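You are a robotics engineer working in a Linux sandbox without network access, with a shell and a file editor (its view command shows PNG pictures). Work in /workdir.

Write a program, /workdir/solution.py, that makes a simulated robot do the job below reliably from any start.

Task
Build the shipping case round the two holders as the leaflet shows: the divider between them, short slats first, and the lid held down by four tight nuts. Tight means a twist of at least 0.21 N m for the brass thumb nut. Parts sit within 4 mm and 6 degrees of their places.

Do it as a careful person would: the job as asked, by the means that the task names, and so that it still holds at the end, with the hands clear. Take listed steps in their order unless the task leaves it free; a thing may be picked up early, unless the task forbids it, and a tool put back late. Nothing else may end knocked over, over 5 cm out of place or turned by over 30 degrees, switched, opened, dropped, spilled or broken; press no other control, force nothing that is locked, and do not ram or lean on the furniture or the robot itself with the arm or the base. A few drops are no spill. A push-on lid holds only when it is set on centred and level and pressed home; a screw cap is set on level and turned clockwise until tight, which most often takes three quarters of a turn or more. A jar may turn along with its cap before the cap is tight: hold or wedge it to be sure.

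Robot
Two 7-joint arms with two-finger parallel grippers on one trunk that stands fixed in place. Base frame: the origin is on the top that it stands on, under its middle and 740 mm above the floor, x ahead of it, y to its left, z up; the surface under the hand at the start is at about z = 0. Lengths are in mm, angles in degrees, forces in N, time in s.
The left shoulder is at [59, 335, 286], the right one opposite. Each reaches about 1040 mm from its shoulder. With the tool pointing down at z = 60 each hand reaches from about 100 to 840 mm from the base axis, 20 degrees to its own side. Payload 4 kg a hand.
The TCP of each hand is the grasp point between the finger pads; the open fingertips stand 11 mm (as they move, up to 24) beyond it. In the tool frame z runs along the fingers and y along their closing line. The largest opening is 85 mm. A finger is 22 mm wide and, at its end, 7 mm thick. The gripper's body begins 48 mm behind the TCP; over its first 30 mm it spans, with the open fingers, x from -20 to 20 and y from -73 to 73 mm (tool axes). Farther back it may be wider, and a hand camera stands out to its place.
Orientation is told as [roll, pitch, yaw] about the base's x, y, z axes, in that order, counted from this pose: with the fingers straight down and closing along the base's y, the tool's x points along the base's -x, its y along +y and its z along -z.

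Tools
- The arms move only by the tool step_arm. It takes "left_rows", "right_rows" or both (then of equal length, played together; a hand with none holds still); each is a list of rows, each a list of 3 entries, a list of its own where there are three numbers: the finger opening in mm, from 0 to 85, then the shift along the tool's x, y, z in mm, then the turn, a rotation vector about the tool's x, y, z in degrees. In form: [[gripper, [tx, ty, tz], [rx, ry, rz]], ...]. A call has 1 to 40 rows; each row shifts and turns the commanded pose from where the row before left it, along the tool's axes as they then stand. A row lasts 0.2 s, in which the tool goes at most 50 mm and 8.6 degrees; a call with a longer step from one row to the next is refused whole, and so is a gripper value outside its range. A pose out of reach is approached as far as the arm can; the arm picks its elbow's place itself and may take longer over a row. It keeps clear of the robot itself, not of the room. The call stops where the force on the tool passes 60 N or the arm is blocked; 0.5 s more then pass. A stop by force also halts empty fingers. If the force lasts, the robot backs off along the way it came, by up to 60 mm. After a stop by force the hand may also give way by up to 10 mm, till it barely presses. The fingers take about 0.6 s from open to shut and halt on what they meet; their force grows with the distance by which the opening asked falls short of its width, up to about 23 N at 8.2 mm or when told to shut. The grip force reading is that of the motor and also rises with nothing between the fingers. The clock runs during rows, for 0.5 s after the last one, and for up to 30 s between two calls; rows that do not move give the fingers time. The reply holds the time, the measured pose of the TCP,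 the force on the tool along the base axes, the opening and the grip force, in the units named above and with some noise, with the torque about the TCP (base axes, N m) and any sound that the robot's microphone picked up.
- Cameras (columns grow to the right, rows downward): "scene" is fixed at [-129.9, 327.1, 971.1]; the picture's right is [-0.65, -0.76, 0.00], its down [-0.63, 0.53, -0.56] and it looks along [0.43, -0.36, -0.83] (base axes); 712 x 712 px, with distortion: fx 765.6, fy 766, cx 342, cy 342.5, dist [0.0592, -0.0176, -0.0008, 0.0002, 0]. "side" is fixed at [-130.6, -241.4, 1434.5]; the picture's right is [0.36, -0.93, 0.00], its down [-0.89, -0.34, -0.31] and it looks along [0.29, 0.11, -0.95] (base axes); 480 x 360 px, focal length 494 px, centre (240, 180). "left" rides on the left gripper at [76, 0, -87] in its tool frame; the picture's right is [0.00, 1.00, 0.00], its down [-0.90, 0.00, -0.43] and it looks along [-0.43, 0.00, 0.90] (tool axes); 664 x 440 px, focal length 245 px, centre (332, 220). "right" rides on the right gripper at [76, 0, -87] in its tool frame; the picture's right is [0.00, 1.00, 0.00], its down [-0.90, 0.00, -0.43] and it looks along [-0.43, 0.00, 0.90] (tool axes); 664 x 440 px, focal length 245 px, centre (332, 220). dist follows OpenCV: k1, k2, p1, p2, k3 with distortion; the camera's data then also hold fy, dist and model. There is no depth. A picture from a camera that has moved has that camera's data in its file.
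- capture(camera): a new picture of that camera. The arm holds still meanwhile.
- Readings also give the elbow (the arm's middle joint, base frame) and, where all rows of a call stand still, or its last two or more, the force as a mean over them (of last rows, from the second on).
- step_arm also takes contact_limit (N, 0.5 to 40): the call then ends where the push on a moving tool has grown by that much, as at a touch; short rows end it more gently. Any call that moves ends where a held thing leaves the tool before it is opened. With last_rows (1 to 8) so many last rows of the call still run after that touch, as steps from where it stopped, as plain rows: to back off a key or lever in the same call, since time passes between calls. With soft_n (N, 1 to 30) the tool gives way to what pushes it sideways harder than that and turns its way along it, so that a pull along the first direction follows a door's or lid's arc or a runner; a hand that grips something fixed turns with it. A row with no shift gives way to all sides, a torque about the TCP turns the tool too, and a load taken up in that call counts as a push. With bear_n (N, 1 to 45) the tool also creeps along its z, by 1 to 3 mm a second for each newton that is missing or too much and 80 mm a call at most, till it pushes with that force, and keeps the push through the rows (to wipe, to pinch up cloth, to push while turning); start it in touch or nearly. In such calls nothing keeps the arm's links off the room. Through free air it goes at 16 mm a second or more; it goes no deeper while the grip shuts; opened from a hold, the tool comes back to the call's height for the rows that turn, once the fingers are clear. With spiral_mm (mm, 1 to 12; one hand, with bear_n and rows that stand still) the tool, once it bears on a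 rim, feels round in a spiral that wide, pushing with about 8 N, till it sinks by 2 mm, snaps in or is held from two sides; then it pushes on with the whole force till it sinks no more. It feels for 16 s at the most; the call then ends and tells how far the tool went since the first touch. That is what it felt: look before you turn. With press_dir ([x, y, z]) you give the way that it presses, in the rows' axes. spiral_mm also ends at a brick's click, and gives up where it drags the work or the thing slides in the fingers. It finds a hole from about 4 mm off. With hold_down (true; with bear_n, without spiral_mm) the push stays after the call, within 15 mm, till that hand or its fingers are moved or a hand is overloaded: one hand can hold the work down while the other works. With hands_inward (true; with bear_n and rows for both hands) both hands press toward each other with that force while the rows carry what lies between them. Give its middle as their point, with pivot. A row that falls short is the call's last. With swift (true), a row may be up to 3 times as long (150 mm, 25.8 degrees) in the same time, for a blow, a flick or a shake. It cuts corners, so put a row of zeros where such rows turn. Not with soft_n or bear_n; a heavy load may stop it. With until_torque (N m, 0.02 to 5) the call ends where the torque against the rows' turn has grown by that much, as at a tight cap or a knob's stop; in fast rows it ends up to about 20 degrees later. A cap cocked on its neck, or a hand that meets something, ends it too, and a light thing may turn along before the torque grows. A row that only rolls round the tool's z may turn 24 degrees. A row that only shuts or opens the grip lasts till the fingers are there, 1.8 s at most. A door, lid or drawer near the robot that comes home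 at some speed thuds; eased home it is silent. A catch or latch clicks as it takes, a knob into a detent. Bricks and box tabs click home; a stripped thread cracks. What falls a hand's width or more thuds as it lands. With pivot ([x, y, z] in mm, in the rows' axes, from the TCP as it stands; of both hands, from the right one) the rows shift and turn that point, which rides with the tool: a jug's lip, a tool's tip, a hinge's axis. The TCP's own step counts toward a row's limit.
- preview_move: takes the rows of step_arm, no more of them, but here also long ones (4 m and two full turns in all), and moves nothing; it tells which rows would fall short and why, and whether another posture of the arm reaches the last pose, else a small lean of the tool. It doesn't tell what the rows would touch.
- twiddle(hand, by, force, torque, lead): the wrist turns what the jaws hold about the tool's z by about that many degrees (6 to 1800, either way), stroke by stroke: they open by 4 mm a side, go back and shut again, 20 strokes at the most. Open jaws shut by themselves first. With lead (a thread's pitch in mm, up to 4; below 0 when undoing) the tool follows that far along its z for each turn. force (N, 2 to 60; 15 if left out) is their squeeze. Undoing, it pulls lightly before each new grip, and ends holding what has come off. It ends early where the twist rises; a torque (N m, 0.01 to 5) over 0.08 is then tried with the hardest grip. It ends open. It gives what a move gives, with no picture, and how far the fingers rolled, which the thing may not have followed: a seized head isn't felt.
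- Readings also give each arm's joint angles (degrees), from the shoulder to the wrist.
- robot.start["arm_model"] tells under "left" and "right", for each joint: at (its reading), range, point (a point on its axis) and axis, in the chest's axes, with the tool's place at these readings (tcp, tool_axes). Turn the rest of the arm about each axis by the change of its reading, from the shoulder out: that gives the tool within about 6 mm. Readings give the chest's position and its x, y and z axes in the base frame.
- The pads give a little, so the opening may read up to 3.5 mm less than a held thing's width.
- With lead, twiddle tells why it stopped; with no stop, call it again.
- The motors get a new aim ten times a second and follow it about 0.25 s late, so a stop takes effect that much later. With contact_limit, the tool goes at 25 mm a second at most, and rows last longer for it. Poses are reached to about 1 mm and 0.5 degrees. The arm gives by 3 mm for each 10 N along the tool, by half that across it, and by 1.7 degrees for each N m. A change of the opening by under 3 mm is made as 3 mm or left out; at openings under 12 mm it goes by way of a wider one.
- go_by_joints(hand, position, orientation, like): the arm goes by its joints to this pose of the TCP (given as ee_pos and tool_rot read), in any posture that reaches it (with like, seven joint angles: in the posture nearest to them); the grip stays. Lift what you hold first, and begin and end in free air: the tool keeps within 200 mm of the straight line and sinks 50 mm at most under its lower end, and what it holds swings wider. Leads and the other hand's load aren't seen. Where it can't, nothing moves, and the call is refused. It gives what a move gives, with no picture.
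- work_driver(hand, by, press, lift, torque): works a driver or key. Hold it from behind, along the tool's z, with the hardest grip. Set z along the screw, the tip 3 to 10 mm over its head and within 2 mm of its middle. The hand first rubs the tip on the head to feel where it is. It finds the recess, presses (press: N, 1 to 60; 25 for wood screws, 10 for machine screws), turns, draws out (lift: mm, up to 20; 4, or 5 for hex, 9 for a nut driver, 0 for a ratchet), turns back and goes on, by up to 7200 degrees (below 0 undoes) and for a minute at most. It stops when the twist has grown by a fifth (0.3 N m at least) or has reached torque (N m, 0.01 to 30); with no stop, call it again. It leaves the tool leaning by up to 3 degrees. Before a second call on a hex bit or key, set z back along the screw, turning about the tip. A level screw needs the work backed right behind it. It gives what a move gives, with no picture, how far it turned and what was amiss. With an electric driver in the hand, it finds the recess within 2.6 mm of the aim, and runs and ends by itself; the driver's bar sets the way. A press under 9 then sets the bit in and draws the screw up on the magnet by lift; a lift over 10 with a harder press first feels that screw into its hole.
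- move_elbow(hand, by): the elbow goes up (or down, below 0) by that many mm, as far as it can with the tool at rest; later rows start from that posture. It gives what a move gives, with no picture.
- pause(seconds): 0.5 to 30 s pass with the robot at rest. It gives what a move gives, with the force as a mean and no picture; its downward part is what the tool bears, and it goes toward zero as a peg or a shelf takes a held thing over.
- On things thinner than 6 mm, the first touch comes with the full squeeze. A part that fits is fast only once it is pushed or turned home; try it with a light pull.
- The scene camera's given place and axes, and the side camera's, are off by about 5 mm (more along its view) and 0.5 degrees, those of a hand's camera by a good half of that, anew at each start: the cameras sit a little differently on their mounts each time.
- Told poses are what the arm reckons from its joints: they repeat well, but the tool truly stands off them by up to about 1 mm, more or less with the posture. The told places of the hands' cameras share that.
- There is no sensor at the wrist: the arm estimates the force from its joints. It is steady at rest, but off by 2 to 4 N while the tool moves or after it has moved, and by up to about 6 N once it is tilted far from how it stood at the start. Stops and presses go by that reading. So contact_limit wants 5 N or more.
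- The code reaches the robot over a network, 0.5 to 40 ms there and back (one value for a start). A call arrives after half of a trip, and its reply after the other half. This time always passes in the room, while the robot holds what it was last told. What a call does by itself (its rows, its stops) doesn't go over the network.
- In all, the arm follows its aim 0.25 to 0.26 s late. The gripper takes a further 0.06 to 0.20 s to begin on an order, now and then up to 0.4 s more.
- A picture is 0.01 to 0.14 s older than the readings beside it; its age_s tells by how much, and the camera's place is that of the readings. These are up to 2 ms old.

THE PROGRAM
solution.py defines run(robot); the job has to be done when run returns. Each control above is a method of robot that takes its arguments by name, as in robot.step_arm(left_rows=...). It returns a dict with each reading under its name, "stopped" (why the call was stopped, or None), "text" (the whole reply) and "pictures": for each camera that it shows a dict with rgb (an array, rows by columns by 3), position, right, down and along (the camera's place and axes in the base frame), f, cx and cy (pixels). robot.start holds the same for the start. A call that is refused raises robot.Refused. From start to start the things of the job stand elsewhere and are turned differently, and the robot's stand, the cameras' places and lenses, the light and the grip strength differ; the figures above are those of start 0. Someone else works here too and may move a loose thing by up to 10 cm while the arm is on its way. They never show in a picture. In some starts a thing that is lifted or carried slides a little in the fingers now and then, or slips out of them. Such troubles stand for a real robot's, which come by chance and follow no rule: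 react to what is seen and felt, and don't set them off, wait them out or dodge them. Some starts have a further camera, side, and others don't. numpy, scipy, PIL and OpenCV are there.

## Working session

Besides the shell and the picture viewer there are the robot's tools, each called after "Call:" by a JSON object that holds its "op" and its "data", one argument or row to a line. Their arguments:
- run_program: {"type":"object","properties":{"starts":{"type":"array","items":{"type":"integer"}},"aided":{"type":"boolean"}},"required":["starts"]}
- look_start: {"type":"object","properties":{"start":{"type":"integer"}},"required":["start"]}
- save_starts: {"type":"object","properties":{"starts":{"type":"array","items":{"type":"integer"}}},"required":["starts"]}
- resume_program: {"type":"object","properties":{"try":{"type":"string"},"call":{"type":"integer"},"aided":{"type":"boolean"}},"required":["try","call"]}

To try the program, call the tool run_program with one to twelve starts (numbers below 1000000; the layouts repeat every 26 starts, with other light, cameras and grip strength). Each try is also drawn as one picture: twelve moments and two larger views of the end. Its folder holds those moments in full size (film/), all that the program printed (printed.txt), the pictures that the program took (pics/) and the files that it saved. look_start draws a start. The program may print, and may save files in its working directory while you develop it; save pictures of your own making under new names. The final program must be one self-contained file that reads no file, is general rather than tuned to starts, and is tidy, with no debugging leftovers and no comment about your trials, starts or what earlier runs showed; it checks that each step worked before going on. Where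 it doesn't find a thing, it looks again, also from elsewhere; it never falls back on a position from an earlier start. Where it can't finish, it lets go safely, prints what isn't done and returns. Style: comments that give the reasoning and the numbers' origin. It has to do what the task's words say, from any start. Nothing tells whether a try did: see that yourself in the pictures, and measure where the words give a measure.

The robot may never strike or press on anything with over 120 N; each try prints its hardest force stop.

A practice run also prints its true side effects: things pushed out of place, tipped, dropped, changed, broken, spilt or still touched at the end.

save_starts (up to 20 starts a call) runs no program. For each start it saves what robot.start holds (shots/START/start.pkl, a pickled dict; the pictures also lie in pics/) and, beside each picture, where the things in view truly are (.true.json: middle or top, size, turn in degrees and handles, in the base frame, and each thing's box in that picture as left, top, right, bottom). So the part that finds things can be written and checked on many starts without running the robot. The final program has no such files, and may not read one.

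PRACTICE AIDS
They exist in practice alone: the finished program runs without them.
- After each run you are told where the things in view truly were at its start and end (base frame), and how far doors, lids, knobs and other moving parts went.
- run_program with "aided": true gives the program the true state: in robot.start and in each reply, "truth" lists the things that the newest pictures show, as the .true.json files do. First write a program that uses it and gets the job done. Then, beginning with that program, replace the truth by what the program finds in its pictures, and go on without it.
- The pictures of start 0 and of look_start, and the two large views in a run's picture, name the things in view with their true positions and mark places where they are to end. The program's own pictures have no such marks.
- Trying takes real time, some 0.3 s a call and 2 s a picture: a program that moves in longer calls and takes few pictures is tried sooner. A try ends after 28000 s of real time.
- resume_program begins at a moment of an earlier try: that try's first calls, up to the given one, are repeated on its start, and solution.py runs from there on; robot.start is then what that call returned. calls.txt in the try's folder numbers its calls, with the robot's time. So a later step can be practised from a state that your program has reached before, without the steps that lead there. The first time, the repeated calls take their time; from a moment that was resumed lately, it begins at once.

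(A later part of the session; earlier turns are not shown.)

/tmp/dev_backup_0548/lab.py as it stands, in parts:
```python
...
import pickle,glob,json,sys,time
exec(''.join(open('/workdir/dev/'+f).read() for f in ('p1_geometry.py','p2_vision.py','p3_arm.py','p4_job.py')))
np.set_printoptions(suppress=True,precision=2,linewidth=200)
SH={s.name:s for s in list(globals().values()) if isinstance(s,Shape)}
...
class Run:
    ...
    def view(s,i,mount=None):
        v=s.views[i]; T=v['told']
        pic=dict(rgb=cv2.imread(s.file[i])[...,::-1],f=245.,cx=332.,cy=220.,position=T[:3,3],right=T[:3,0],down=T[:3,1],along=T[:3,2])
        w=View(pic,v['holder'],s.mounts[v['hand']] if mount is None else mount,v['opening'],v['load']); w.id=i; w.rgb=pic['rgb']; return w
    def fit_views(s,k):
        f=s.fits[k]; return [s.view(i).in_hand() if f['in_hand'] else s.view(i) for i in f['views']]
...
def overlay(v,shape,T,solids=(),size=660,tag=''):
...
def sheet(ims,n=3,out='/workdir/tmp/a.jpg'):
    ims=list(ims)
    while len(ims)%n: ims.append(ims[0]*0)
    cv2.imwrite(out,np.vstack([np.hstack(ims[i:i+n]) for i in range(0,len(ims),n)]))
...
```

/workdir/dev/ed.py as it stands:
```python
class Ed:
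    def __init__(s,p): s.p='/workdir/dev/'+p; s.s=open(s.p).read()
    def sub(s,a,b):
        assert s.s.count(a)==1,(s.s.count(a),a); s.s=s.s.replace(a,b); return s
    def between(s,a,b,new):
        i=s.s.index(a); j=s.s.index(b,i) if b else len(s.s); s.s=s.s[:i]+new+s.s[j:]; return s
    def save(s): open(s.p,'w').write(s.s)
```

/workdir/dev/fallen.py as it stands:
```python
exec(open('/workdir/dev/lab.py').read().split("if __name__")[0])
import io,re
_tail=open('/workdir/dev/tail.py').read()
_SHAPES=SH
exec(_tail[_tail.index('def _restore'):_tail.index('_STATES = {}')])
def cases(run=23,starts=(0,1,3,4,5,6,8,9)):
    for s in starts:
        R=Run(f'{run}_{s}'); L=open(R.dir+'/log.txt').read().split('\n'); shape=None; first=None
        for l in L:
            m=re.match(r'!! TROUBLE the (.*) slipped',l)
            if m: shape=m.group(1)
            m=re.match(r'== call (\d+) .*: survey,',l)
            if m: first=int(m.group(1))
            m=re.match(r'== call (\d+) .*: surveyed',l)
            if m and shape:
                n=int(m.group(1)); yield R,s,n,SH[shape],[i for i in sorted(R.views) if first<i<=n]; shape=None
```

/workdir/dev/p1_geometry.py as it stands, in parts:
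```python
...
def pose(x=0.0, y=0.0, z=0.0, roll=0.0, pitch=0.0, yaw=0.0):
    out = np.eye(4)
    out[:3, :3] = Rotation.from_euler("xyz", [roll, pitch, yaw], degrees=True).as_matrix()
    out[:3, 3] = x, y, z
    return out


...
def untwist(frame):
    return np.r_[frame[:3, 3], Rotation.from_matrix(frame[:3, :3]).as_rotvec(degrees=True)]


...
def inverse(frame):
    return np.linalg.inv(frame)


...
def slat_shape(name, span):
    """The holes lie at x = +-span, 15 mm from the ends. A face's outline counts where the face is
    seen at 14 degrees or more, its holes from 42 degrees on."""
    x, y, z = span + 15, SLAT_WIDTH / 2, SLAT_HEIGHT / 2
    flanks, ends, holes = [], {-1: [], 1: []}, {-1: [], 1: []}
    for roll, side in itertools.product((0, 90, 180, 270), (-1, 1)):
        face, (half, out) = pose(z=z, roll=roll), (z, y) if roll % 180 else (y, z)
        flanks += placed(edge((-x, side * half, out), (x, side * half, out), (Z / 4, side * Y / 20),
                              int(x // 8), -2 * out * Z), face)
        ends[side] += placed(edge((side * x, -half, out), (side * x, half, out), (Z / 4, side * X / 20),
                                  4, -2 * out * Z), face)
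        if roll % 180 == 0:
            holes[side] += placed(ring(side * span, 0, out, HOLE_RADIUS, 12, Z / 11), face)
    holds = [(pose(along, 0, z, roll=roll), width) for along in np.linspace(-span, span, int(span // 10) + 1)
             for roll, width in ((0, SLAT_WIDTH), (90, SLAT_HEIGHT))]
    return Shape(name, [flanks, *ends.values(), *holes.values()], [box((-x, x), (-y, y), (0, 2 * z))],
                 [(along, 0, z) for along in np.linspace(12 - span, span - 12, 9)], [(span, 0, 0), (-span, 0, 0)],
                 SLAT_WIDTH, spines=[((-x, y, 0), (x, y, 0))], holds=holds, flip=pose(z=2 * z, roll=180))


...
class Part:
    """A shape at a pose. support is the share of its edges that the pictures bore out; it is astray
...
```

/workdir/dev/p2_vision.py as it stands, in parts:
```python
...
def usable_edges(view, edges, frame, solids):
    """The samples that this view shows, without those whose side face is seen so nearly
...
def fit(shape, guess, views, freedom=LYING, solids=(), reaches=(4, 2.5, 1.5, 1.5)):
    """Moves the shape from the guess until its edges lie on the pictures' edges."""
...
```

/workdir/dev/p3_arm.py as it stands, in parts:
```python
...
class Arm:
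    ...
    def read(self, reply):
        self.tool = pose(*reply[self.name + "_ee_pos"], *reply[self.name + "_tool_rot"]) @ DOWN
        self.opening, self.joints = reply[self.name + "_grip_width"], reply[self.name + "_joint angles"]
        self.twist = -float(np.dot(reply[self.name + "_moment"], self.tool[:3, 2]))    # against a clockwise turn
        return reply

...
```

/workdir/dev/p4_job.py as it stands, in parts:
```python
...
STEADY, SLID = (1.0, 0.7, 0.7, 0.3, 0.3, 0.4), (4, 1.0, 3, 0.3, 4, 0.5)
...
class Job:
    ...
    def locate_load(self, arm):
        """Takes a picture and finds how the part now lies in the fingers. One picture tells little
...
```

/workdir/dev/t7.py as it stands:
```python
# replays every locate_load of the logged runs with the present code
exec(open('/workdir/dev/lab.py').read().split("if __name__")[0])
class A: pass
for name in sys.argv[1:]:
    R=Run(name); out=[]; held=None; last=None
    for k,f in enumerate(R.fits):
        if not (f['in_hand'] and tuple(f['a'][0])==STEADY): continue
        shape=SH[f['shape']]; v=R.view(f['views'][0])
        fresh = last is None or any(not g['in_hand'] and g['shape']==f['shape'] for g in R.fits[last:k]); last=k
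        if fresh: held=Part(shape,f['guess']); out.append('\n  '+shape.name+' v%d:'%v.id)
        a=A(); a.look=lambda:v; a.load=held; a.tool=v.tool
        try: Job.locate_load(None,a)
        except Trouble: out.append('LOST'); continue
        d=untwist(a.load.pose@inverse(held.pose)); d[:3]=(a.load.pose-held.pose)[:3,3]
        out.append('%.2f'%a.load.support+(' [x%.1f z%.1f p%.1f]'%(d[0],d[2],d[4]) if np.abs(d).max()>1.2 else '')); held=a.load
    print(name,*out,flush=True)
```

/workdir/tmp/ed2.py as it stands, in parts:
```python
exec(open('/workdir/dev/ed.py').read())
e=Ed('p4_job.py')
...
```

```bash
cd /workdir && W=170 dev/lg 20_7 "holder hand \[60\]" 0 75 1 | grep -v "^--" | cut -c1-150; OMP_NUM_THREADS=1 timeout 500 python3 dev/t7.py 20_11 20_12 20_13 20_14 20_15 20_16 20_10 19_3 19_6 | tr -d '\n' | sed -E 's/(20_|19_)/\n\1/g; s/ +/ /g; s/(short|long) slat/\1/g; s/ v[0-9]+:/:/g'
```

```text
   fit22 holder hand [60] (-36.5 26.0 136.8 | 176.3 14.7 -179.7) moved [0.0, -0.2, 0.1, 0.0, 0.1, -0.3] s0.79
   fit23 holder hand [60] (-35.6 26.0 137.1 | 176.3 14.3 -179.8) moved [-1.0, -0.3, 0.1, 0.0, 0.5, -0.2] s0.75
#61 t126.6 right {15} [305.2, -78.2, 370.8] [3.9, 14.7, -178.6] F [1.2, 0.8, -3.7] w 7.6 g36 q [44, 1, -14, 96, 15, 79, -60]  
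   fit24 case  [62] (405.2 -61.0 -0.5 | -0.2 -0.0 0.1) moved [0.3, -0.6, -0.5, -0.2, -0.0, 0.0] s0.81
#63 t128.4 right {5} [405.5, 22.9, 355.1] [3.9, 14.7, -178.6] F [0.1, -0.6, -2.4] w 7.6 g36 q [45, 21, -14, 74, 19, 81, -59]  
   fit25 holder hand [64] (-36.4 26.1 136.8 | 176.2 14.6 -179.8) moved [-0.1, 0.0, -0.0, -0.1, 0.1, 0.1] s0.91
   fit26 holder hand [64] (-35.7 26.2 137.2 | 176.2 14.3 -179.9) moved [-0.9, 0.2, -0.2, -0.1, 0.4, 0.2] s0.91
   fit27 case  [62, 64] (405.3 -60.8 -0.5 | -0.1 -0.0 0.0) moved [0.2, -0.1, -0.5, -0.1, -0.0, -0.0] s0.76
   fit28 case  [64] (405.4 -60.3 -0.5 | -0.1 -0.0 0.2) moved [0.1, 0.4, -0.0, -0.0, 0.0, 0.1] s0.68
#65 t135.9 right {34, cl8} [404.6, 20.3, 190.6] [4.4, 14.6, -178.5] F [0.9, -0.4, -2.8] w 7.6 g36 q [47, 28, -11, 95, 24, 55, -69]  
   fit29 holder hand [66] (-36.5 25.9 137.2 | 176.3 14.6 -179.7) moved [0.0, -0.2, -0.4, 0.0, -0.0, -0.1] s0.72
   fit30 holder hand [66] (-35.3 26.2 134.0 | 176.3 14.6 -179.9) moved [-0.4, -0.1, 3.0, 0.1, -0.0, 0.1] s0.67
   fit31 case  [62, 64, 66] (405.2 -60.6 -0.6 | -0.2 -0.1 0.1) moved [-0.0, -0.0, -0.6, -0.2, -0.1, 0.0] s0.73
   fit32 case  [66] (405.2 -59.9 -0.6 | -0.2 -0.0 0.1) moved [-0.0, 0.6, 0.0, 0.0, 0.0, -0.0] s0.78
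#67 t137.2 right {3, cl8} [404.7, 22.8, 184.7] [4.4, 14.6, -178.6] F [0.4, -1.1, -3.4] w 7.6 g35 q [47, 29, -11, 95, 24, 54, -70]  
#68 t137.9 right {1, cl8} [406.4, 22.1, 179.4] [4.2, 14.7, -178.6] F [1.2, 0.2, -1.8] w 7.6 g35 q [47, 29, -11, 96, 25, 53, -70]  
   misfit 1.12 [40.4 40.4 40.3 40.4]
#69 t138.7 right {1, cl8} [405.0, 23.1, 179.1] [4.2, 14.7, -178.6] F [1.3, -0.1, -2.5] w 7.6 g36 q [47, 29, -11, 96, 25, 53, -70]  
   misfit 0.72 [40.1 40.1 40.  40.1]
#70 t140.8 right {8, cl8} [405.4, 22.3, 158.3] [3.8, 14.7, -178.7] F [0.3, 1.2, -4.0] w 7.6 g36 q [47, 30, -10, 98, 26, 50, -71] stopped in row 8 (rig
   fit33 holder hand [71] (-36.1 26.2 136.2 | 176.4 14.7 -179.8) moved [-0.2, 0.2, 1.2, 0.1, -0.0, 0.0] s0.77
   fit34 holder hand [71] (-32.1 26.0 136.5 | 176.4 13.2 -179.7) moved [-4.1, -0.0, 1.8, 0.1, 1.4, 0.0] s0.76
   misfit 0.71 [20.3 20.1 20.3 20.1]
#72 t142.2 right {4, cl12.0} [405.5, 22.8, 157.9] [4.0, 14.6, -178.7] F [0.4, 0.9, -3.1] w 7.6 g36 q [48, 31, -10, 98, 26, 50, -71] stopped in row 4 (
   fit35 holder hand [73] (-35.9 26.3 135.8 | 176.4 14.7 -179.8) moved [-0.1, 0.1, 0.4, 0.0, -0.0, 0.0] s0.70
   fit36 holder hand [73] (-37.6 26.4 133.0 | 176.4 15.7 -179.9) moved [2.3, 0.1, 2.7, 0.1, -1.0, 0.1] s0.85
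   SLID to (-37.6 26.4 133.0 | 176.4 15.7 -179.9) s0.85
   misfit 2.40 [22.1 22.1 23.2 23.2]
#74 t143.7 right {4, cl16} [405.0, 22.3, 157.9] [3.9, 15.2, -178.8] F [1.3, 0.4, -3.7] w 7.6 g35 q [48, 30, -9, 98, 26, 49, -72] stopped in row 4 (rig
   fit37 holder hand [75] (-37.6 26.4 133.3 | 176.4 15.8 -180.0) moved [-0.1, -0.0, -0.3, -0.0, -0.1, 0.0] s0.85
   fit38 holder hand [75] (-38.7 26.5 132.8 | 176.4 16.2 -180.0) moved [1.0, 0.0, -0.1, 0.0, -0.5, 0.0] s0.90
   misfit 1.35 [22.  21.9 22.6 22.5]
#76 t145.3 right {5, cl16} [404.9, 22.5, 176.7] [4.3, 15.6, -178.6] F [-0.4, -0.6, -3.7] w 7.6 g36 q [48, 29, -10, 97, 26, 52, -71]  
#77 t147.0 right {5} [404.4, 21.9, 354.3] [4.3, 15.6, -178.6] F [-0.4, -0.3, -2.5] w 7.6 g36 q [47, 20, -12, 75, 20, 80, -60]  
== call 77 real 257s: insert, 19 steps left, next holder
   fit39 holder hand [78] (-37.8 26.5 133.1 | 176.3 15.9 179.8) moved [0.3, 0.1, 0.1, -0.0, -0.1, 0.2] s0.77
   fit40 holder hand [78] (-39.4 26.5 132.5 | 176.3 16.5 179.9) moved [2.0, 0.0, 0.3, -0.0, -0.7, 0.1] s0.79
#79 t148.9 right {6} [254.1, -76.9, 366.3] [4.0, 15.8, -179.1] F [0.7, 0.5, -4.0] w 7.6 g36 q [51, -2, -16, 100, 16, 80, -69]  
   fit41 case  [80] (405.4 -60.4 0.1 | -0.1 -0.1 0.1) moved [0.3, -0.2, 0.1, -0.1, -0.1, 0.1] s0.75
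#81 t150.7 right {6} [406.4, 22.3, 353.6] [3.6, 16.1, -179.2] F [0.6, -0.5, -2.8] w 7.6 g36 q [47, 20, -12, 76, 20, 79, -60]  
   fit42 holder hand [82] (-37.9 26.5 133.0 | 176.3 15.9 179.9) moved [0.1, -0.0, 0.1, 0.0, -0.0, -0.1] s0.81
   fit43 holder hand [82] (-39.5 26.4 132.4 | 176.4 16.6 180.0) moved [1.8, -0.1, 0.3, 0.0, -0.7, -0.2] s0.82
   fit44 case  [80, 82] (405.6 -60.4 0.1 | -0.1 -0.1 0.1) moved [0.3, -0.2, 0.1, -0.1, -0.1, 0.0] s0.70
   fit45 case  [82] (405.8 -60.2 0.1 | -0.2 -0.2 0.3) moved [0.1, 0.2, -0.0, -0.0, -0.0, 0.2] s0.61
#83 t158.4 right {35, cl8} [404.0, 21.6, 187.3] [4.1, 16.1, -179.1] F [0.7, -0.3, -2.7] w 7.6 g36 q [49, 28, -9, 96, 25, 53, -71]  
   fit46 holder hand [84] (-38.0 26.5 133.1 | 176.3 16.0 179.9) moved [0.1, -0.0, -0.1, -0.0, -0.1, 0.0] s0.74
   fit47 holder hand [84] (-38.8 26.5 132.7 | 176.4 16.3 -180.0) moved [1.0, -0.0, 0.0, 0.0, -0.4, -0.1] s0.76
   fit48 case  [80, 82, 84] (405.4 -60.4 0.1 | -0.2 -0.1 0.1) moved [-0.0, -0.2, 0.1, -0.2, -0.1, -0.0] s0.74
   fit49 case  [84] (405.2 -60.4 0.1 | -0.2 -0.1 0.1) moved [-0.2, 0.0, -0.0, 0.0, 0.0, -0.0] s0.80
#85 t159.7 right {3, cl8} [405.5, 22.0, 181.0] [4.0, 16.1, -178.6] F [-1.6, -0.3, -3.1] w 7.6 g36 q [48, 28, -9, 97, 26, 52, -71]  
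#86 t160.5 right {1, cl8} [404.5, 23.0, 177.6] [4.0, 16.1, -178.9] F [0.1, -1.5, -2.8] w 7.6 g36 q [49, 29, -9, 97, 26, 51, -72]  
   misfit 0.64 [41.4 41.4 41.3 41.4]
#87 t162.5 right {8, cl8} [405.3, 23.0, 157.8] [3.9, 15.9, -179.0] F [0.4, 0.2, -2.6] w 7.6 g36 q [49, 30, -8, 99, 26, 49, -73] stopped in row 7 (righ
   fit50 holder hand [88] (-37.9 26.3 133.3 | 176.4 15.9 -179.8) moved [-0.2, -0.2, -0.2, 0.0, 0.1, -0.3] s0.73
   fit51 holder hand [88] (-37.3 26.3 133.6 | 176.4 15.7 -179.9) moved [-0.8, -0.1, -0.3, 0.0, 0.3, -0.2] s0.73
   misfit 1.25 [21.3 21.2 21.3 21.3]
#89 t163.9 right {4, cl12.0} [405.1, 22.8, 157.7] [3.8, 16.1, -179.1] F [0.1, -0.2, -1.6] w 7.6 g36 q [49, 30, -8, 99, 26, 48, -73] stopped in row 4 (
   fit52 holder hand [90] (-37.8 26.3 133.4 | 176.4 15.9 -179.8) moved [-0.1, -0.0, -0.0, -0.0, 0.0, -0.0] s0.73
   fit53 holder hand [90] (-37.6 26.3 133.5 | 176.4 15.8 -179.8) moved [-0.3, -0.0, -0.1, -0.0, 0.1, -0.0] s0.71
   misfit 1.49 [21.2 21.1 21.1 21. ]
#91 t165.5 right {4, cl16} [404.7, 22.8, 157.6] [3.9, 16.1, -178.4] F [-0.3, -1.3, -2.3] w 7.6 g36 q [49, 30, -8, 99, 27, 48, -73] stopped in row 4 (r
   fit54 holder hand [92] (-37.7 26.2 133.7 | 176.4 15.8 -179.7) moved [-0.1, -0.1, -0.3, -0.0, 0.1, -0.1] s0.78
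   fit55 holder hand [92] (-37.3 26.3 133.9 | 176.4 15.7 -179.7) moved [-0.6, 0.0, -0.3, -0.0, 0.3, -0.0] s0.77
   misfit 1.20 [20.9 20.9 20.7 20.7]
#93 t167.4 right {6, cl16} [404.9, 22.1, 178.0] [4.0, 16.2, -178.4] F [-0.7, -1.3, -4.2] w 7.6 g36 q [49, 28, -9, 98, 26, 51, -71]  
#94 t168.9 right {5} [406.2, 22.7, 354.2] [4.1, 15.8, -178.2] F [-0.6, -1.1, -2.2] w 7.6 g37 q [47, 20, -11, 76, 19, 80, -59]  
== call 94 real 297s: insert, 19 steps left, next holder
   fit56 holder hand [95] (-38.4 26.0 134.8 | 176.3 15.9 -179.9) moved [0.3, -0.1, -1.3, -0.1, -0.0, 0.3] s0.75
   fit57 holder hand [95] (-39.1 26.3 134.8 | 176.3 16.1 -179.9) moved [1.0, 0.1, -1.5, -0.0, -0.3, 0.2] s0.71
#96 t171.0 right {6} [253.8, -77.1, 369.8] [4.2, 16.1, -178.7] F [0.4, 0.5, -2.5] w 7.6 g36 q [52, -2, -15, 99, 16, 80, -69]  
   fit58 case  [97] (405.7 -59.7 0.1 | -0.0 -0.1 0.1) moved [0.5, 0.4, 0.1, -0.0, -0.1, -0.0] s0.76
#98 t173.0 right {6} [406.2, 22.7, 355.2] [3.9, 15.9, -178.8] F [-1.0, -0.3, -2.5] w 7.6 g35 q [47, 20, -12, 76, 20, 80, -60]  
   fit59 holder hand [99] (-38.5 26.1 134.8 | 176.2 15.9 179.9) moved [0.1, 0.1, -0.0, 0.0, -0.1, 0.1] s0.71
   fit60 holder hand [99] (-39.7 26.1 134.3 | 176.3 16.4 180.0) moved [1.4, 0.1, 0.1, 0.0, -0.5, 0.1] s0.71
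   fit61 case  [97, 99] (405.6 -59.9 0.1 | -0.1 -0.1 0.1) moved [0.1, -0.2, 0.1, -0.1, -0.1, 0.0] s0.74
   fit62 case  [99] (405.6 -60.1 0.1 | -0.1 -0.0 0.1) moved [-0.1, -0.3, -0.0, -0.0, 0.0, -0.0] s0.70

20_11 divider: 0.88 [x0.4 z6.3 p0.8] 0.73 0.85 0.80 holder: 0.80 0.81 0.80 0.78 holder: 0.92 0.92 0.92 0.92 short: 0.92 0.96 0.96 short: 1.00 1.00 0.96 long: 1.00 0.97 0.97 long: 0.97 1.00 0.94 short: 1.00 0.96 0.92 short: 0.89 0.93 0.93 long: 1.00 0.97 0.97 long: 0.94 1.00 0.97 short: 0.77 1.00 0.92 short: 0.88 0.96 0.96 long: 1.00 1.00 1.00 long: 1.00 1.00 1.00 lid: 0.98 0.89 0.90 nut: 0.88 0.96 0.98 nut: 1.00 1.00 1.00 nut: 1.00 0.93 0.91 nut: 0.94 0.92 0.96
20_12 divider: 0.98 0.91 0.84 0.91 holder: 0.93 0.96 0.96 0.93 holder: 0.93 0.88 0.91 0.92 short: 1.00 0.92 0.92 short: 1.00 0.96 [x-0.1 z-0.7 p-1.4] 0.96 long: 1.00 0.97 0.93 long: 0.96 1.00 0.93 short: 1.00 0.92 0.96 short: 0.92 0.92 0.96 long: 0.97 1.00 0.93 long: 1.00 1.00 1.00 short: 0.96 0.96 1.00 short: 1.00 0.96 0.81 long: 1.00 1.00 0.97 long: 1.00 1.00 1.00 lid: 1.00 0.88 0.84 nut: 0.94 0.90 0.90 nut: 0.98 0.88 0.86 nut: 0.92 0.85 0.88 nut: 0.91 1.00 0.93
20_13 divider: 0.93 0.91 0.95 0.84 holder: 0.83 0.94 0.92 0.93 holder: 0.90 0.87 0.96 0.95 short: 1.00 0.92 0.96 short: 1.00 1.00 1.00 long: 1.00 1.00 0.93 long: 1.00 1.00 0.97 short: 1.00 0.92 0.88 short: 0.92 0.85 1.00 long: 1.00 1.00 1.00 [x-0.2 z1.7 p1.1] long: 1.00 1.00 1.00 short: 1.00 0.96 0.85 short: 0.92 0.77 0.82 [x1.1 z7.1 p4.1] long: 1.00 1.00 1.00 long: 1.00 1.00 0.97 lid: 0.93 0.88 0.84 nut: 0.98 1.00 1.00 nut: 1.00 0.94 0.92 nut: 0.94 0.94 0.92 nut: 0.81 0.94 0.96
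20_14 divider: 0.93 0.74 0.85 0.93 holder: 0.74 0.86 0.89 0.88 holder: 0.92 0.80 0.87 0.82 short: 0.96 [x-0.1 z1.3 p-0.3] 0.96 0.81 short: 1.00 0.96 0.96 long: 0.96 1.00 1.00 long: 1.00 1.00 1.00 short: 1.00 [x-0.4 z5.1 p1.8] 0.88 0.93 short: 1.00 0.96 1.00 long: 0.93 0.96 0.89 long: 0.97 [x-0.2 z4.3 p3.0] 0.93 0.93 short: 0.92 [x-0.3 z5.4 p1.5] 0.85 [x1.1 z-0.6 p2.9] 0.89 short: 0.85 0.96 0.81 long: 0.96 [x-0.2 z1.7 p2.1] 0.96 0.96 long: 1.00 [x1.9 z2.2 p0.2] 0.85 0.93 lid: 0.95 0.93 0.85 nut: 0.87 0.84 0.80 nut: 0.98 0.89 0.95 nut: 0.92 0.96 0.94 nut: 0.90 0.96 0.96
20_15 divider: 0.97 0.88 0.80 0.88 holder: 0.74 0.70 0.78 0.78 holder: 0.85 0.89 0.90 0.87 short: 0.85 0.96 0.88 short: 1.00 0.88 0.88 long: 1.00 0.96 0.93 long: 0.96 0.96 0.96 short: 0.92 1.00 0.96 short: 1.00 0.92 0.96 long: 1.00 1.00 0.96 long: 1.00 1.00 1.00 short: 0.92 0.96 [x0.1 z4.6 p2.6] 0.92 short: 0.96 [x-0.0 z5.2 p2.2] 0.73 0.92 long: 1.00 [x-1.1 z6.4 p0.5] 0.97 1.00 long: 1.00 0.96 1.00 lid: 0.96 0.91 0.87 nut: 0.90 0.89 0.83 nut: 0.90 1.00 1.00 nut: 0.93 0.93 0.90 [x-0.0 z-1.3 p-0.8] nut: 0.96 0.94 0.93
20_16 divider: 0.93 0.84 0.88 0.85 holder: 0.69 0.79 0.91 0.87 holder: 0.96 0.86 0.95 0.95 short: 1.00 1.00 1.00 short: 1.00 0.96 0.96 long: 1.00 1.00 0.93 long: 1.00 1.00 1.00 short: 1.00 0.92 0.96 short: 0.85 0.96 0.92 long: 1.00 1.00 0.96 long: 1.00 1.00 0.96 short: 1.00 0.88 0.85 short: 0.88 0.88 1.00 [x-0.5 z0.6 p-2.5] 0.96 1.00 1.00 long: 1.00 1.00 1.00 long: 1.00 1.00 0.96 lid: 0.99 0.90 0.91 nut: 0.93 0.93 0.95 nut: 0.94 0.96 0.96 nut: 0.94 0.83 0.81 nut: 0.92 0.90 0.94
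20_10 divider: 0.97 0.88 0.88 0.97 holder: 0.78 0.78 0.88 0.80 holder: 0.88 0.90 0.89 0.94 short: 1.00 0.92 1.00 short: 0.96 1.00 0.92 long: 1.00 1.00 1.00 long: 0.96 1.00 0.96 short: 0.92 0.96 0.80 short: 1.00 0.96 0.92 long: 0.96 1.00 0.96 [x-0.4 z1.4 p1.6] long: 1.00 1.00 1.00 short: 1.00 0.96 0.81
19_3 divider: 0.88 0.95 0.91 0.93 holder: 0.74 0.89 0.87 0.84 holder: 0.91 0.95 0.98 0.96 short: 1.00 0.85 0.85 short: 0.92 1.00 0.92 long: 1.00 1.00 1.00 long: 1.00 1.00 0.93 short: 1.00 0.92 0.88 short: 0.85 0.88 0.92 long: 1.00 1.00 1.00 long: 0.96 1.00 1.00 short: 0.81 0.96 0.88 short: 0.96 0.96 0.81 long: 1.00 0.96 1.00 long: 0.96 0.96 0.88 lid: 0.90 0.86 0.81 nut: 0.93 0.88 0.93 nut: 0.98 1.00 1.00 nut: 0.98 0.98 0.96 nut: 0.98 0.98 0.98
19_6 divider: 1.00 0.79 0.81 0.86 holder: 0.89 0.82 0.92 0.94 holder: 0.90 0.79 0.91 0.97 short: 0.96 0.92 0.92 short: 1.00 1.00 0.92 long: 1.00 1.00 0.96 long: 1.00 1.00 0.96 short: 1.00 0.88 0.96 short: 1.00 1.00 1.00 long: 0.97 0.97 0.96 long: 1.00 1.00 1.00 short: 1.00 0.88 0.92 short: 1.00 0.96 1.00 long: 0.92 1.00 0.96 long: 1.00 long: 0.96 0.96 0.93 lid: 0.96 0.93 0.83 nut: 0.90 0.92 0.90 nut: 0.92 0.90 0.90 nut: 0.92 0.92 0.98 [x-0.4 z0.0 p-1.7] nut: 0.96 0.96 0.94
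```

```bash
cd /workdir && for s in 11 13 14 15; do echo == $s; grep -c SLID runs/020_start$s/log.txt; grep -B2 SLID runs/020_start$s/log.txt | grep -v "^--" | cut -c1-140; done; W=150 dev/lg 20_11 "divider hand" 0 3 | grep -v "case" | head -30; cat tmp/t6.txt
```

```text
== 11
2
   fit170 short slat hand [278] (-5.6 -0.1 30.5 | -180.0 20.1 -180.0) moved [-0.1, -0.1, 0.1, 0.0, 0.0, -0.0] s0.81
   fit171 short slat hand [278] (-5.4 -0.2 31.2 | 180.0 22.8 179.9) moved [-0.5, -0.2, -0.6, 0.0, -2.7, 0.1] s0.90
   SLID to (-5.4 -0.2 31.2 | 180.0 22.8 179.9) s0.90
   fit173 short slat hand [282] (-5.4 -0.2 30.8 | -180.0 22.7 -180.0) moved [0.1, 0.0, 0.4, -0.0, 0.1, -0.1] s0.81
   fit174 short slat hand [282] (-5.2 -0.2 29.3 | -180.0 20.9 -180.0) moved [0.5, 0.0, 1.8, -0.0, 1.9, -0.1] s0.92
   SLID to (-5.2 -0.2 29.3 | -180.0 20.9 -180.0) s0.92
== 13
0
== 14
6
   fit58 short slat hand [107] (-4.7 0.6 30.3 | 180.0 20.0 -180.0) moved [-0.1, 0.6, -0.3, -0.1, -0.1, -0.0] s0.78
   fit59 short slat hand [107] (-4.7 0.7 32.9 | -180.0 22.2 -179.9) moved [-1.0, 0.7, -2.8, -0.0, -2.2, -0.1] s0.88
   SLID to (-4.7 0.7 32.9 | -180.0 22.2 -179.9) s0.88
   fit61 short slat hand [111] (-4.8 0.6 32.8 | 180.0 22.2 -180.0) moved [0.1, -0.1, 0.0, 0.0, 0.0, 0.1] s0.75
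   fit62 short slat hand [111] (-4.4 0.7 31.5 | 180.0 20.1 -180.0) moved [0.3, -0.0, 1.4, 0.0, 2.1, 0.1] s0.94
   SLID to (-4.4 0.7 31.5 | 180.0 20.1 -180.0) s0.94
   fit93 long slat hand [157] (-5.9 0.6 30.2 | 180.0 -19.8 0.3) moved [0.0, 0.0, -0.2, -0.0, 0.0, 0.0] s0.92
   fit94 long slat hand [157] (-6.2 0.6 31.5 | 180.0 -18.5 0.3) moved [0.2, -0.0, -1.4, -0.0, -1.3, 0.0] s1.00
   SLID to (-6.2 0.6 31.5 | 180.0 -18.5 0.3) s1.00
   fit114 short slat hand [192] (-6.3 0.6 30.1 | -180.0 -20.2 0.0) moved [-0.2, -0.6, -0.4, 0.1, 0.1, -0.0] s0.77
   fit115 short slat hand [192] (-6.4 0.7 32.5 | 180.0 -21.7 0.2) moved [0.5, -0.7, -2.6, 0.0, 1.6, -0.2] s0.90
   SLID to (-6.4 0.7 32.5 | 180.0 -21.7 0.2) s0.90
   fit121 short slat hand [201] (-6.2 0.7 32.2 | 180.0 -21.6 0.1) moved [0.0, -0.0, 0.1, 0.0, -0.0, 0.0] s0.84
   fit122 short slat hand [201] (-6.0 0.7 31.6 | -180.0 -19.7 0.0) moved [-0.0, 0.0, 0.7, -0.0, -1.9, 0.0] s0.96
   SLID to (-6.0 0.7 31.6 | -180.0 -19.7 0.0) s0.96
   fit156 long slat hand [254] (-4.6 0.4 29.8 | 180.0 -19.8 0.1) moved [0.5, -0.4, -0.3, 0.0, 0.1, -0.1] s0.87
   fit157 long slat hand [254] (-4.5 0.4 31.6 | 180.0 -18.7 0.1) moved [1.1, -0.4, -1.9, 0.0, -1.0, -0.1] s0.96
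   SLID to (-4.5 0.4 31.6 | 180.0 -18.7 0.1) s0.96
== 15
5
   fit205 short slat hand [293] (-5.4 0.2 30.1 | 179.9 20.1 179.9) moved [-0.1, -0.0, 0.1, -0.0, 0.0, 0.1] s0.89
   fit206 short slat hand [293] (-5.4 0.1 31.4 | 179.9 20.2 179.8) moved [-0.5, -0.1, -1.2, 0.0, -0.1, 0.1] s0.98
   SLID to (-5.4 0.1 31.4 | 179.9 20.2 179.8) s0.98
   fit216 short slat hand [310] (-6.2 0.2 29.4 | 180.0 19.8 180.0) moved [0.0, 0.2, -0.1, -0.0, -0.0, 0.0] s0.76
   fit217 short slat hand [310] (-6.2 0.3 32.2 | -179.9 21.6 -179.8) moved [-1.0, 0.3, -2.7, -0.0, -1.8, -0.2] s0.84
   SLID to (-6.2 0.3 32.2 | -179.9 21.6 -179.8) s0.84
   fit223 short slat hand [318] (-6.1 0.3 32.2 | -180.0 21.6 -179.8) moved [-0.1, -0.1, -0.1, 0.0, -0.0, 0.0] s0.74
   fit224 short slat hand [318] (-6.1 0.2 32.4 | -179.9 18.6 -179.8) moved [-0.1, -0.3, -0.3, 0.0, 2.9, -0.1] s0.93
   SLID to (-6.1 0.2 32.4 | -179.9 18.6 -179.8) s0.93
   fit230 long slat hand [331] (-7.5 -0.1 29.1 | -179.9 -19.8 -0.3) moved [-1.6, 0.1, -0.7, -0.0, 0.1, 0.3] s0.70
   fit231 long slat hand [331] (-6.6 -0.5 33.2 | -180.0 -20.4 -0.2) moved [0.7, 0.5, -4.2, -0.0, 0.8, 0.2] s1.00
   SLID to (-6.6 -0.5 33.2 | -180.0 -20.4 -0.2) s1.00
   fit306 nut hand [481] (-0.9 -0.2 26.4 | 179.9 -0.1 -140.0) moved [0.2, 0.4, 0.5, 0.0, -0.0, 0.0] s0.81
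   fit307 nut hand [481] (-0.5 -0.4 25.6 | 179.9 0.8 -140.0) moved [0.1, -0.0, 1.3, 0.0, -1.0, 0.0] s0.90
   SLID to (-0.5 -0.4 25.6 | 179.9 0.8 -140.0) s0.90
   fit4 divider hand [35] (-0.7 -0.3 137.9 | 179.8 0.4 179.9) moved [-0.1, -0.3, 0.3, -0.2, -0.1, 0.1] s0.79
   fit5 divider hand [35] (-1.4 -0.4 138.1 | 179.9 0.6 179.9) moved [0.5, -0.4, 0.1, -0.1, -0.3, 0.1] s0.76
#36 t88.7 left {12} [350.9, -102.7, 367.7] [0.3, 0.6, 178.8] F [1.0, 0.4, -1.2] w 6.1 g32 q [52, 29, -8, 56, 4, 94, -58]  
#38 t90.0 left {3} [401.3, -101.8, 355.3] [0.2, 0.4, 178.7] F [-1.2, 0.6, -1.2] w 6.1 g31 q [48, 34, -7, 50, 4, 95, -53]  
   fit7 divider hand [39] (-0.8 -0.2 137.8 | 179.8 0.3 -180.0) moved [0.0, 0.0, 0.1, -0.0, 0.0, -0.1] s0.73
   fit8 divider hand [39] (0.2 -0.2 137.4 | 179.8 0.0 -179.9) moved [-0.9, 0.1, 0.5, -0.0, 0.3, -0.2] s0.73
#40 t97.6 left {35, cl8} [398.6, -102.1, 189.8] [0.2, 0.4, 178.7] F [1.3, 0.5, -0.4] w 6.1 g31 q [48, 38, -7, 75, 5, 67, -54]  
   fit11 divider hand [41] (-0.7 -0.0 137.7 | 179.9 0.3 -179.8) moved [-0.1, 0.2, 0.1, 0.1, 0.0, -0.1] s0.93
   fit12 divider hand [41] (0.0 0.1 137.4 | 180.0 0.1 -179.8) moved [-0.8, 0.3, 0.4, 0.1, 0.2, -0.1] s0.91
#42 t98.9 left {3, cl8} [400.1, -102.1, 180.4] [0.2, 0.4, 178.7] F [-0.2, 0.5, -1.8] w 6.1 g31 q [48, 39, -7, 75, 5, 66, -54]  
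--
   fit15 divider hand [46] (-0.8 -0.1 137.8 | 179.9 0.4 -179.9) moved [0.1, -0.1, -0.1, -0.0, -0.0, 0.1] s0.84
   fit16 divider hand [46] (-2.2 -0.2 138.4 | 179.9 0.8 -180.0) moved [1.6, -0.2, -0.7, -0.1, -0.5, 0.1] s0.84
   misfit 0.61 [12.1 12.1]
#47 t103.6 left {1} [400.4, -102.9, 150.0] [0.1, 0.4, 178.7] F [-0.8, 0.9, -0.2] w 14.1 g0 q [48, 40, -7, 78, 5, 62, -54]  
#48 t104.7 left {3} [400.6, -102.1, 242.2] [0.2, 0.4, 178.7] F [1.4, -0.4, -2.1] w 14.1 g0 q [48, 36, -7, 69, 4, 75, -53]  
15 short slat 10.5 29.3s {'holder': 1, 'short slat': 2, 'nut': 2} short slat (236.7 -311.4 8.8 | 89.6 0.6 178.7) s0.88;
    plan 2.1s cost 4.3 right astray (304.3 -299.5 30.3 | 0.4 14.4 -1.2) w 27 47 meet (389.3 -59.0 339.2 | 45.8 14.1 -19.6)(340.0 0.0 340.0 | 46.8 10.4 164.2)
```

```bash
cd /workdir && cat > tmp/x.py <<'EOF'
exec(open('/workdir/dev/lab.py').read().split("if __name__")[0])
ims=[]
for name,k in (('20_14',58),('20_14',93),('20_15',216),('20_15',230),('20_11',4),('20_7',29)):
    R=Run(name); f=R.fits[k]; v=R.fit_views(k)[0]; sh=SH[f['shape']]
    p=fit(sh,f['guess'],[v],STEADY); print(name,k,len(usable_edges(v,sh.edges,p.pose,())),p.support,R.mounts)
    ims.append(overlay(v,sh,p.pose,(),600,name))
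sheet(ims,3)
EOF
python3 tmp/x.py
```

```text
20_14 58 26 0.8461538461538461 {'right': array([-2.53, -2.86, -1.68,  0.29, -0.29,  0.27]), 'left': array([ 2.78,  2.91,  2.95, -0.17,  0.05,  0.43])}
20_14 93 27 1.0 {'right': array([-2.53, -2.86, -1.68,  0.29, -0.29,  0.27]), 'left': array([ 2.78,  2.91,  2.95, -0.17,  0.05,  0.43])}
20_15 216 24 0.8333333333333334 {'right': array([-3.6 ,  1.39, -3.64,  0.12,  0.19, -0.06]), 'left': array([ 1.74,  2.29, -2.09, -0.24,  0.31, -0.06])}
20_15 230 31 0.7407407407407407 {'right': array([-3.6 ,  1.39, -3.64,  0.12,  0.19, -0.06]), 'left': array([ 1.74,  2.29, -2.09, -0.24,  0.31, -0.06])}
20_11 4 45 0.7878787878787878 {'right': array([ 0.75, -1.3 ,  1.14, -0.08, -0.04,  0.  ]), 'left': array([ 4.17, -0.72, -0.45, -0.05, -0.08,  0.1 ])}
20_7 29 91 0.7209302325581395 {'right': array([-2.17, -2.35, -0.95,  0.47,  0.05,  0.12]), 'left': array([ 1.07,  1.26, 10.39, -0.09, -0.38, -0.05])}
```

View /workdir/tmp/a.jpg

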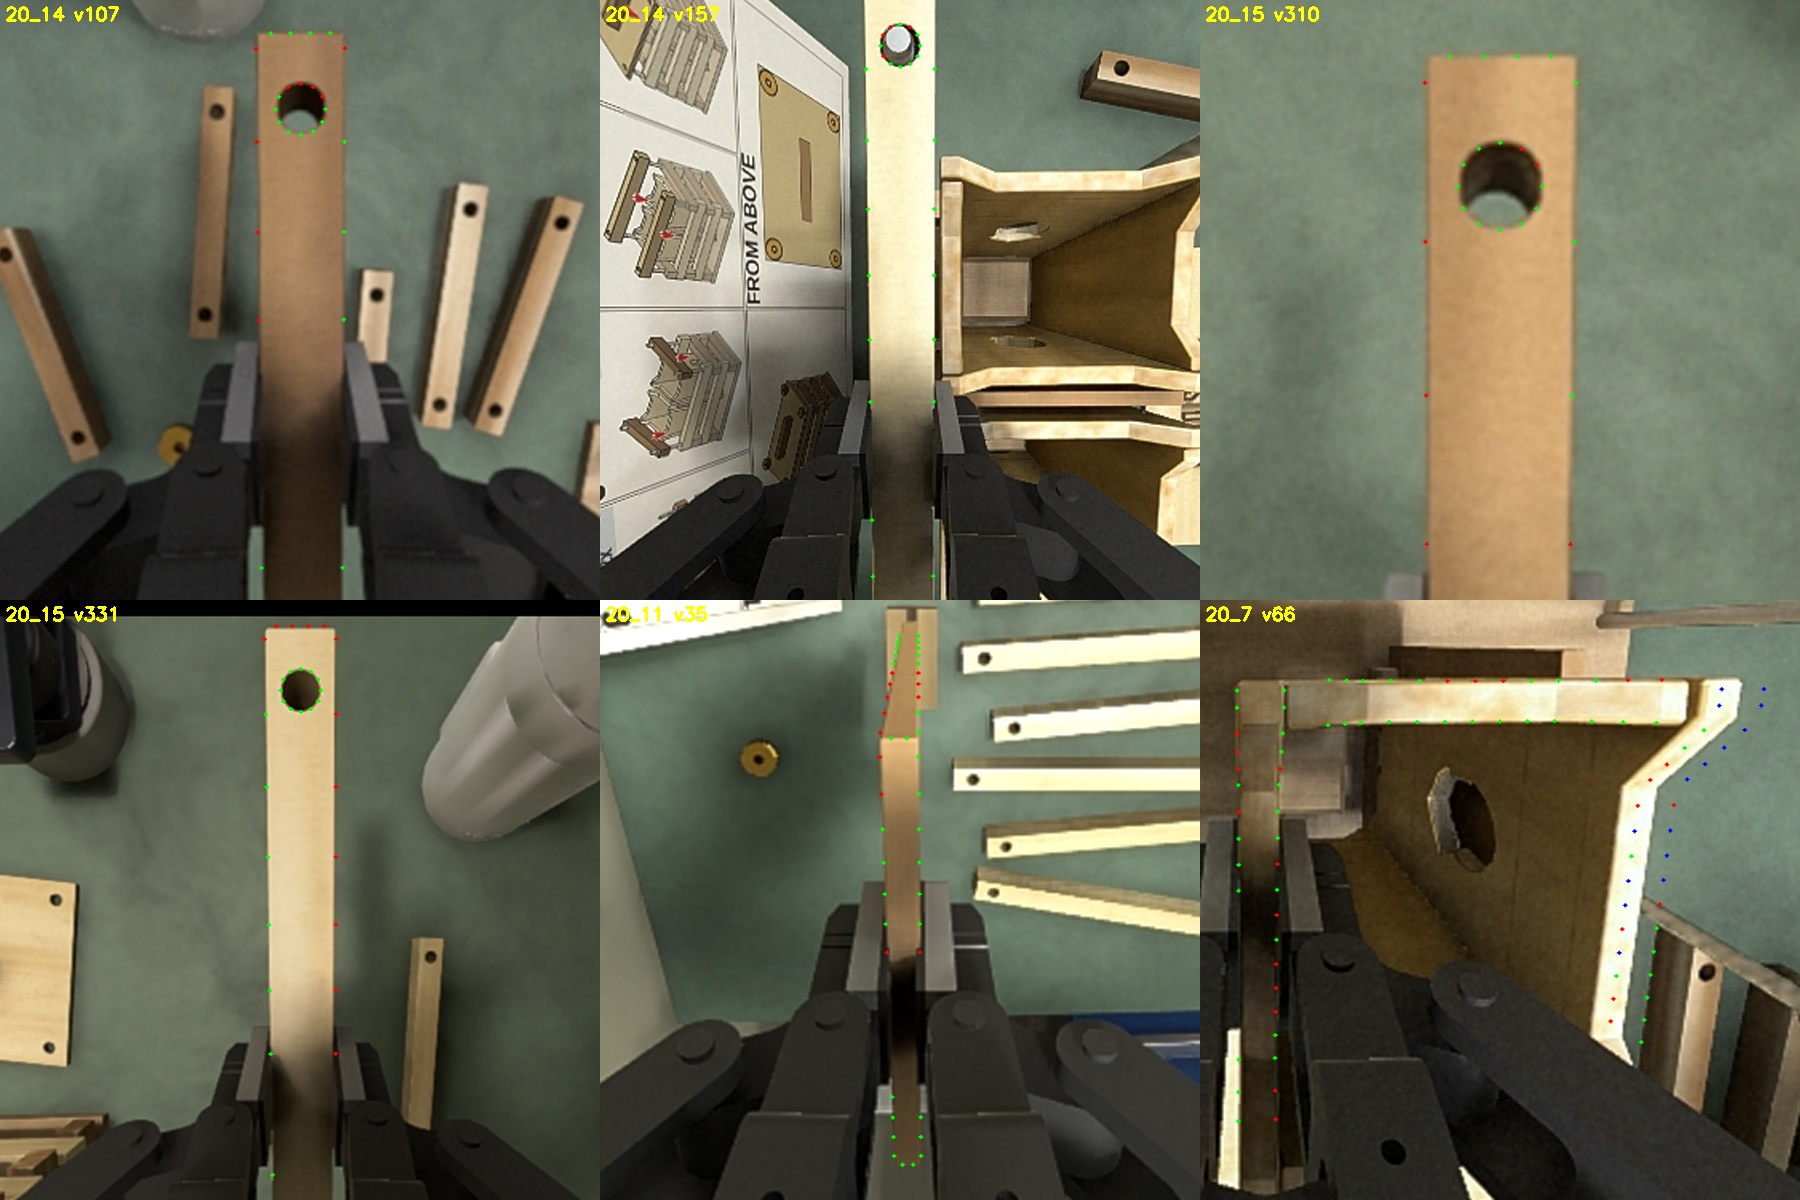

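```bash
cd /workdir && python3 - <<'EOF'
exec(open('/workdir/dev/ed.py').read())
e=Ed('p1_geometry.py')
e.sub('''                              int(x // 8), -2 * out * Z), face)''','''                              None, -2 * out * Z), face)''').save()
EOF
cat > dev/t7.py <<'EOF'
# replays every locate_load of the logged runs with the present code
exec(open('/workdir/dev/lab.py').read().split("if __name__")[0])
class A: pass
_fit=fit; rec=[]
def fit(*a,**k):
    p=_fit(*a,**k); rec.append(p); return p
for name in sys.argv[1:]:
    R=Run(name); out=[]; held=None; last=None; low=[]
    for k,f in enumerate(R.fits):
        if not (f['in_hand'] and tuple(f['a'][0])==STEADY): continue
        shape=SH[f['shape']]; v=R.view(f['views'][0])
        fresh = last is None or any(not g['in_hand'] and g['shape']==f['shape'] for g in R.fits[last:k]); last=k
        if fresh: held=Part(shape,f['guess'])
        a=A(); a.look=lambda:v; a.load=held; a.tool=v.tool; rec.clear()
        try: Job.locate_load(None,a)
        except Trouble: out.append('LOST'); continue
        d=untwist(a.load.pose@inverse(held.pose)); d[:3]=(a.load.pose-held.pose)[:3,3]; low.append(rec[0].support)
        if a.load is not rec[0]: out.append('\n   %s v%d %.2f>%.2f [x%.1f z%.1f p%.1f]'%(shape.name,v.id,rec[0].support,a.load.support,d[0],d[2],d[4]))
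        held=a.load
    print(name,np.percentile(low,[0,5,50]),*out,flush=True)
EOF
OMP_NUM_THREADS=1 timeout 570 python3 dev/t7.py 20_7 20_11 20_12 20_13 20_14 20_15 20_16 20_10 19_3 19_6 19_8 19_9; cat tmp/t6.txt
```

```text
20_7 [0.62 0.75 0.88] 
   holder v66 0.72>0.87 [x-0.1 z6.0 p0.8] 
   holder v88 0.81>0.91 [x-2.8 z-1.7 p-1.3] 
   long slat v209 0.80>0.94 [x-1.3 z3.2 p0.2] 
   long slat v295 0.62>0.96 [x-1.2 z6.1 p0.8] 
   long slat v327 0.86>0.94 [x0.3 z2.0 p0.1] 
   short slat v346 0.74>0.93 [x0.6 z2.0 p-2.1] 
   short slat v356 0.75>0.98 [x-0.5 z2.7 p3.9]
20_11 [0.63 0.79 0.94] 
   divider v35 0.79>0.88 [x0.4 z6.3 p0.8] 
   divider v39 0.63>0.73 [x0.7 z-0.3 p0.3] 
   short slat v278 0.77>0.88 [x0.3 z0.7 p-2.9] 
   short slat v282 0.79>0.98 [x0.2 z-0.9 p2.6] 
   short slat v286 0.91>1.00 [x-0.1 z-0.1 p0.9]
20_12 [0.77 0.85 0.93] 
   short slat v134 0.90>1.00 [x-0.2 z2.6 p0.1] 
   short slat v199 0.89>0.98 [x-0.3 z4.1 p1.7] 
   short slat v282 0.77>0.91 [x0.1 z2.7 p-1.1] 
   short slat v292 0.84>0.98 [x0.1 z-2.0 p1.4]
20_13 [0.69 0.8  0.95] 
   short slat v213 0.82>0.91 [x-0.0 z2.0 p-2.0] 
   short slat v217 0.69>0.85 [x0.4 z-2.2 p2.8] 
   short slat v221 0.80>0.95 [x-0.4 z1.9 p-1.7] 
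   short slat v307 0.72>0.82 [x-0.1 z1.1 p-0.9]
20_14 [0.64 0.73 0.92] 
   short slat v107 0.73>0.88 [x-0.0 z3.0 p-2.3] 
   short slat v111 0.75>0.96 [x0.2 z-0.4 p2.4] 
   long slat v179 0.89>0.98 [x-0.3 z3.4 p2.1] 
   short slat v192 0.73>0.88 [x-0.4 z2.7 p-1.6] 
   short slat v201 0.85>0.98 [x0.2 z-0.7 p2.1] 
   long slat v262 0.84>0.95 [x-0.1 z1.0 p1.0] 
   short slat v276 0.73>0.89 [x-0.0 z6.2 p-0.7] 
   short slat v280 0.64>0.79 [x0.3 z-4.3 p-0.4]
20_15 [0.67 0.76 0.93] 
   short slat v297 0.79>0.93 [x-0.7 z5.4 p1.5] 
   short slat v310 0.76>0.86 [x-0.0 z5.6 p0.0] 
   short slat v318 0.76>0.88 [x-0.0 z0.2 p2.3] 
   long slat v331 0.67>1.00 [x-1.0 z6.6 p0.5] 
   nut v481 0.81>0.90 [x-0.0 z-1.3 p-0.8]
20_16 [0.69 0.82 0.95] 
   short slat v294 0.74>0.91 [x0.3 z3.2 p-2.3]
20_10 [0.78 0.79 0.96]
19_3 [0.71 0.82 0.96] 
   lid v382 0.78>0.86 [x-0.1 z0.0 p-0.0] 
   lid v386 0.71>0.81 [x0.1 z-0.1 p-0.2]
19_6 [0.79 0.8  0.95] 
   holder v62 0.80>0.89 [x0.9 z0.2 p0.2] 
   short slat v108 0.91>1.00 [x0.5 z3.2 p1.7] 
   nut v721 0.90>0.98 [x-0.4 z0.0 p-1.7]
19_8 [0.52 0.78 0.95] 
   short slat v130 0.52>0.98 [x-1.1 z3.6 p-0.7] 
   short slat v134 0.82>0.91 [x0.2 z-0.4 p1.0] 
   long slat v294 0.89>1.00 [x-0.3 z1.9 p1.4] 
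   short slat v316 0.77>0.88 [x-1.7 z4.1 p2.4]
19_9 [0.7  0.81 0.94] 
   short slat v221 0.89>0.98 [x-0.0 z3.4 p0.9] 
   short slat v312 0.83>0.98 [x-0.4 z3.1 p2.9]
15 short slat 10.5 29.3s {'holder': 1, 'short slat': 2, 'nut': 2} short slat (236.7 -311.4 8.8 | 89.6 0.6 178.7) s0.88;
    plan 2.1s cost 4.3 right astray (304.3 -299.5 30.3 | 0.4 14.4 -1.2) w 27 47 meet (389.3 -59.0 339.2 | 45.8 14.1 -19.6)(340.0 0.0 340.0 | 46.8 10.4 164.2)
16 short slat 9.1 22.2s {'holder': 1, 'short slat': 1, 'nut': 2} holder (398.9 -234.6 27.8 | 65.7 -0.7 177.5) s0.62; short slat (236.9 -311.5 9.1 | 88.9 0.4 178.7) s0.84;
    plan 2.7s cost 4.5 right astray (304.6 -299.9 30.6 | 1.1 14.6 -1.0) w 27 47 meet (389.3 -59.0 339.2 | 45.8 14.1 -19.6)(340.0 0.0 340.0 | 46.8 10.4 164.2)
17 long slat 11.0 28.1s {'holder': 1, 'short slat': 1, 'long slat': 1, 'nut': 2} long slat (298.6 186.9 8.3 | 88.4 0.1 178.1) s0.89;
    plan 3.9s cost 3.7 left astray (360.8 197.9 26.7 | 1.6 -0.1 -1.9) w 27 47 meet (368.2 46.4 327.2 | 41.6 13.4 158.4)(420.0 0.0 340.0 | 46.7 0.2 -6.8)
```

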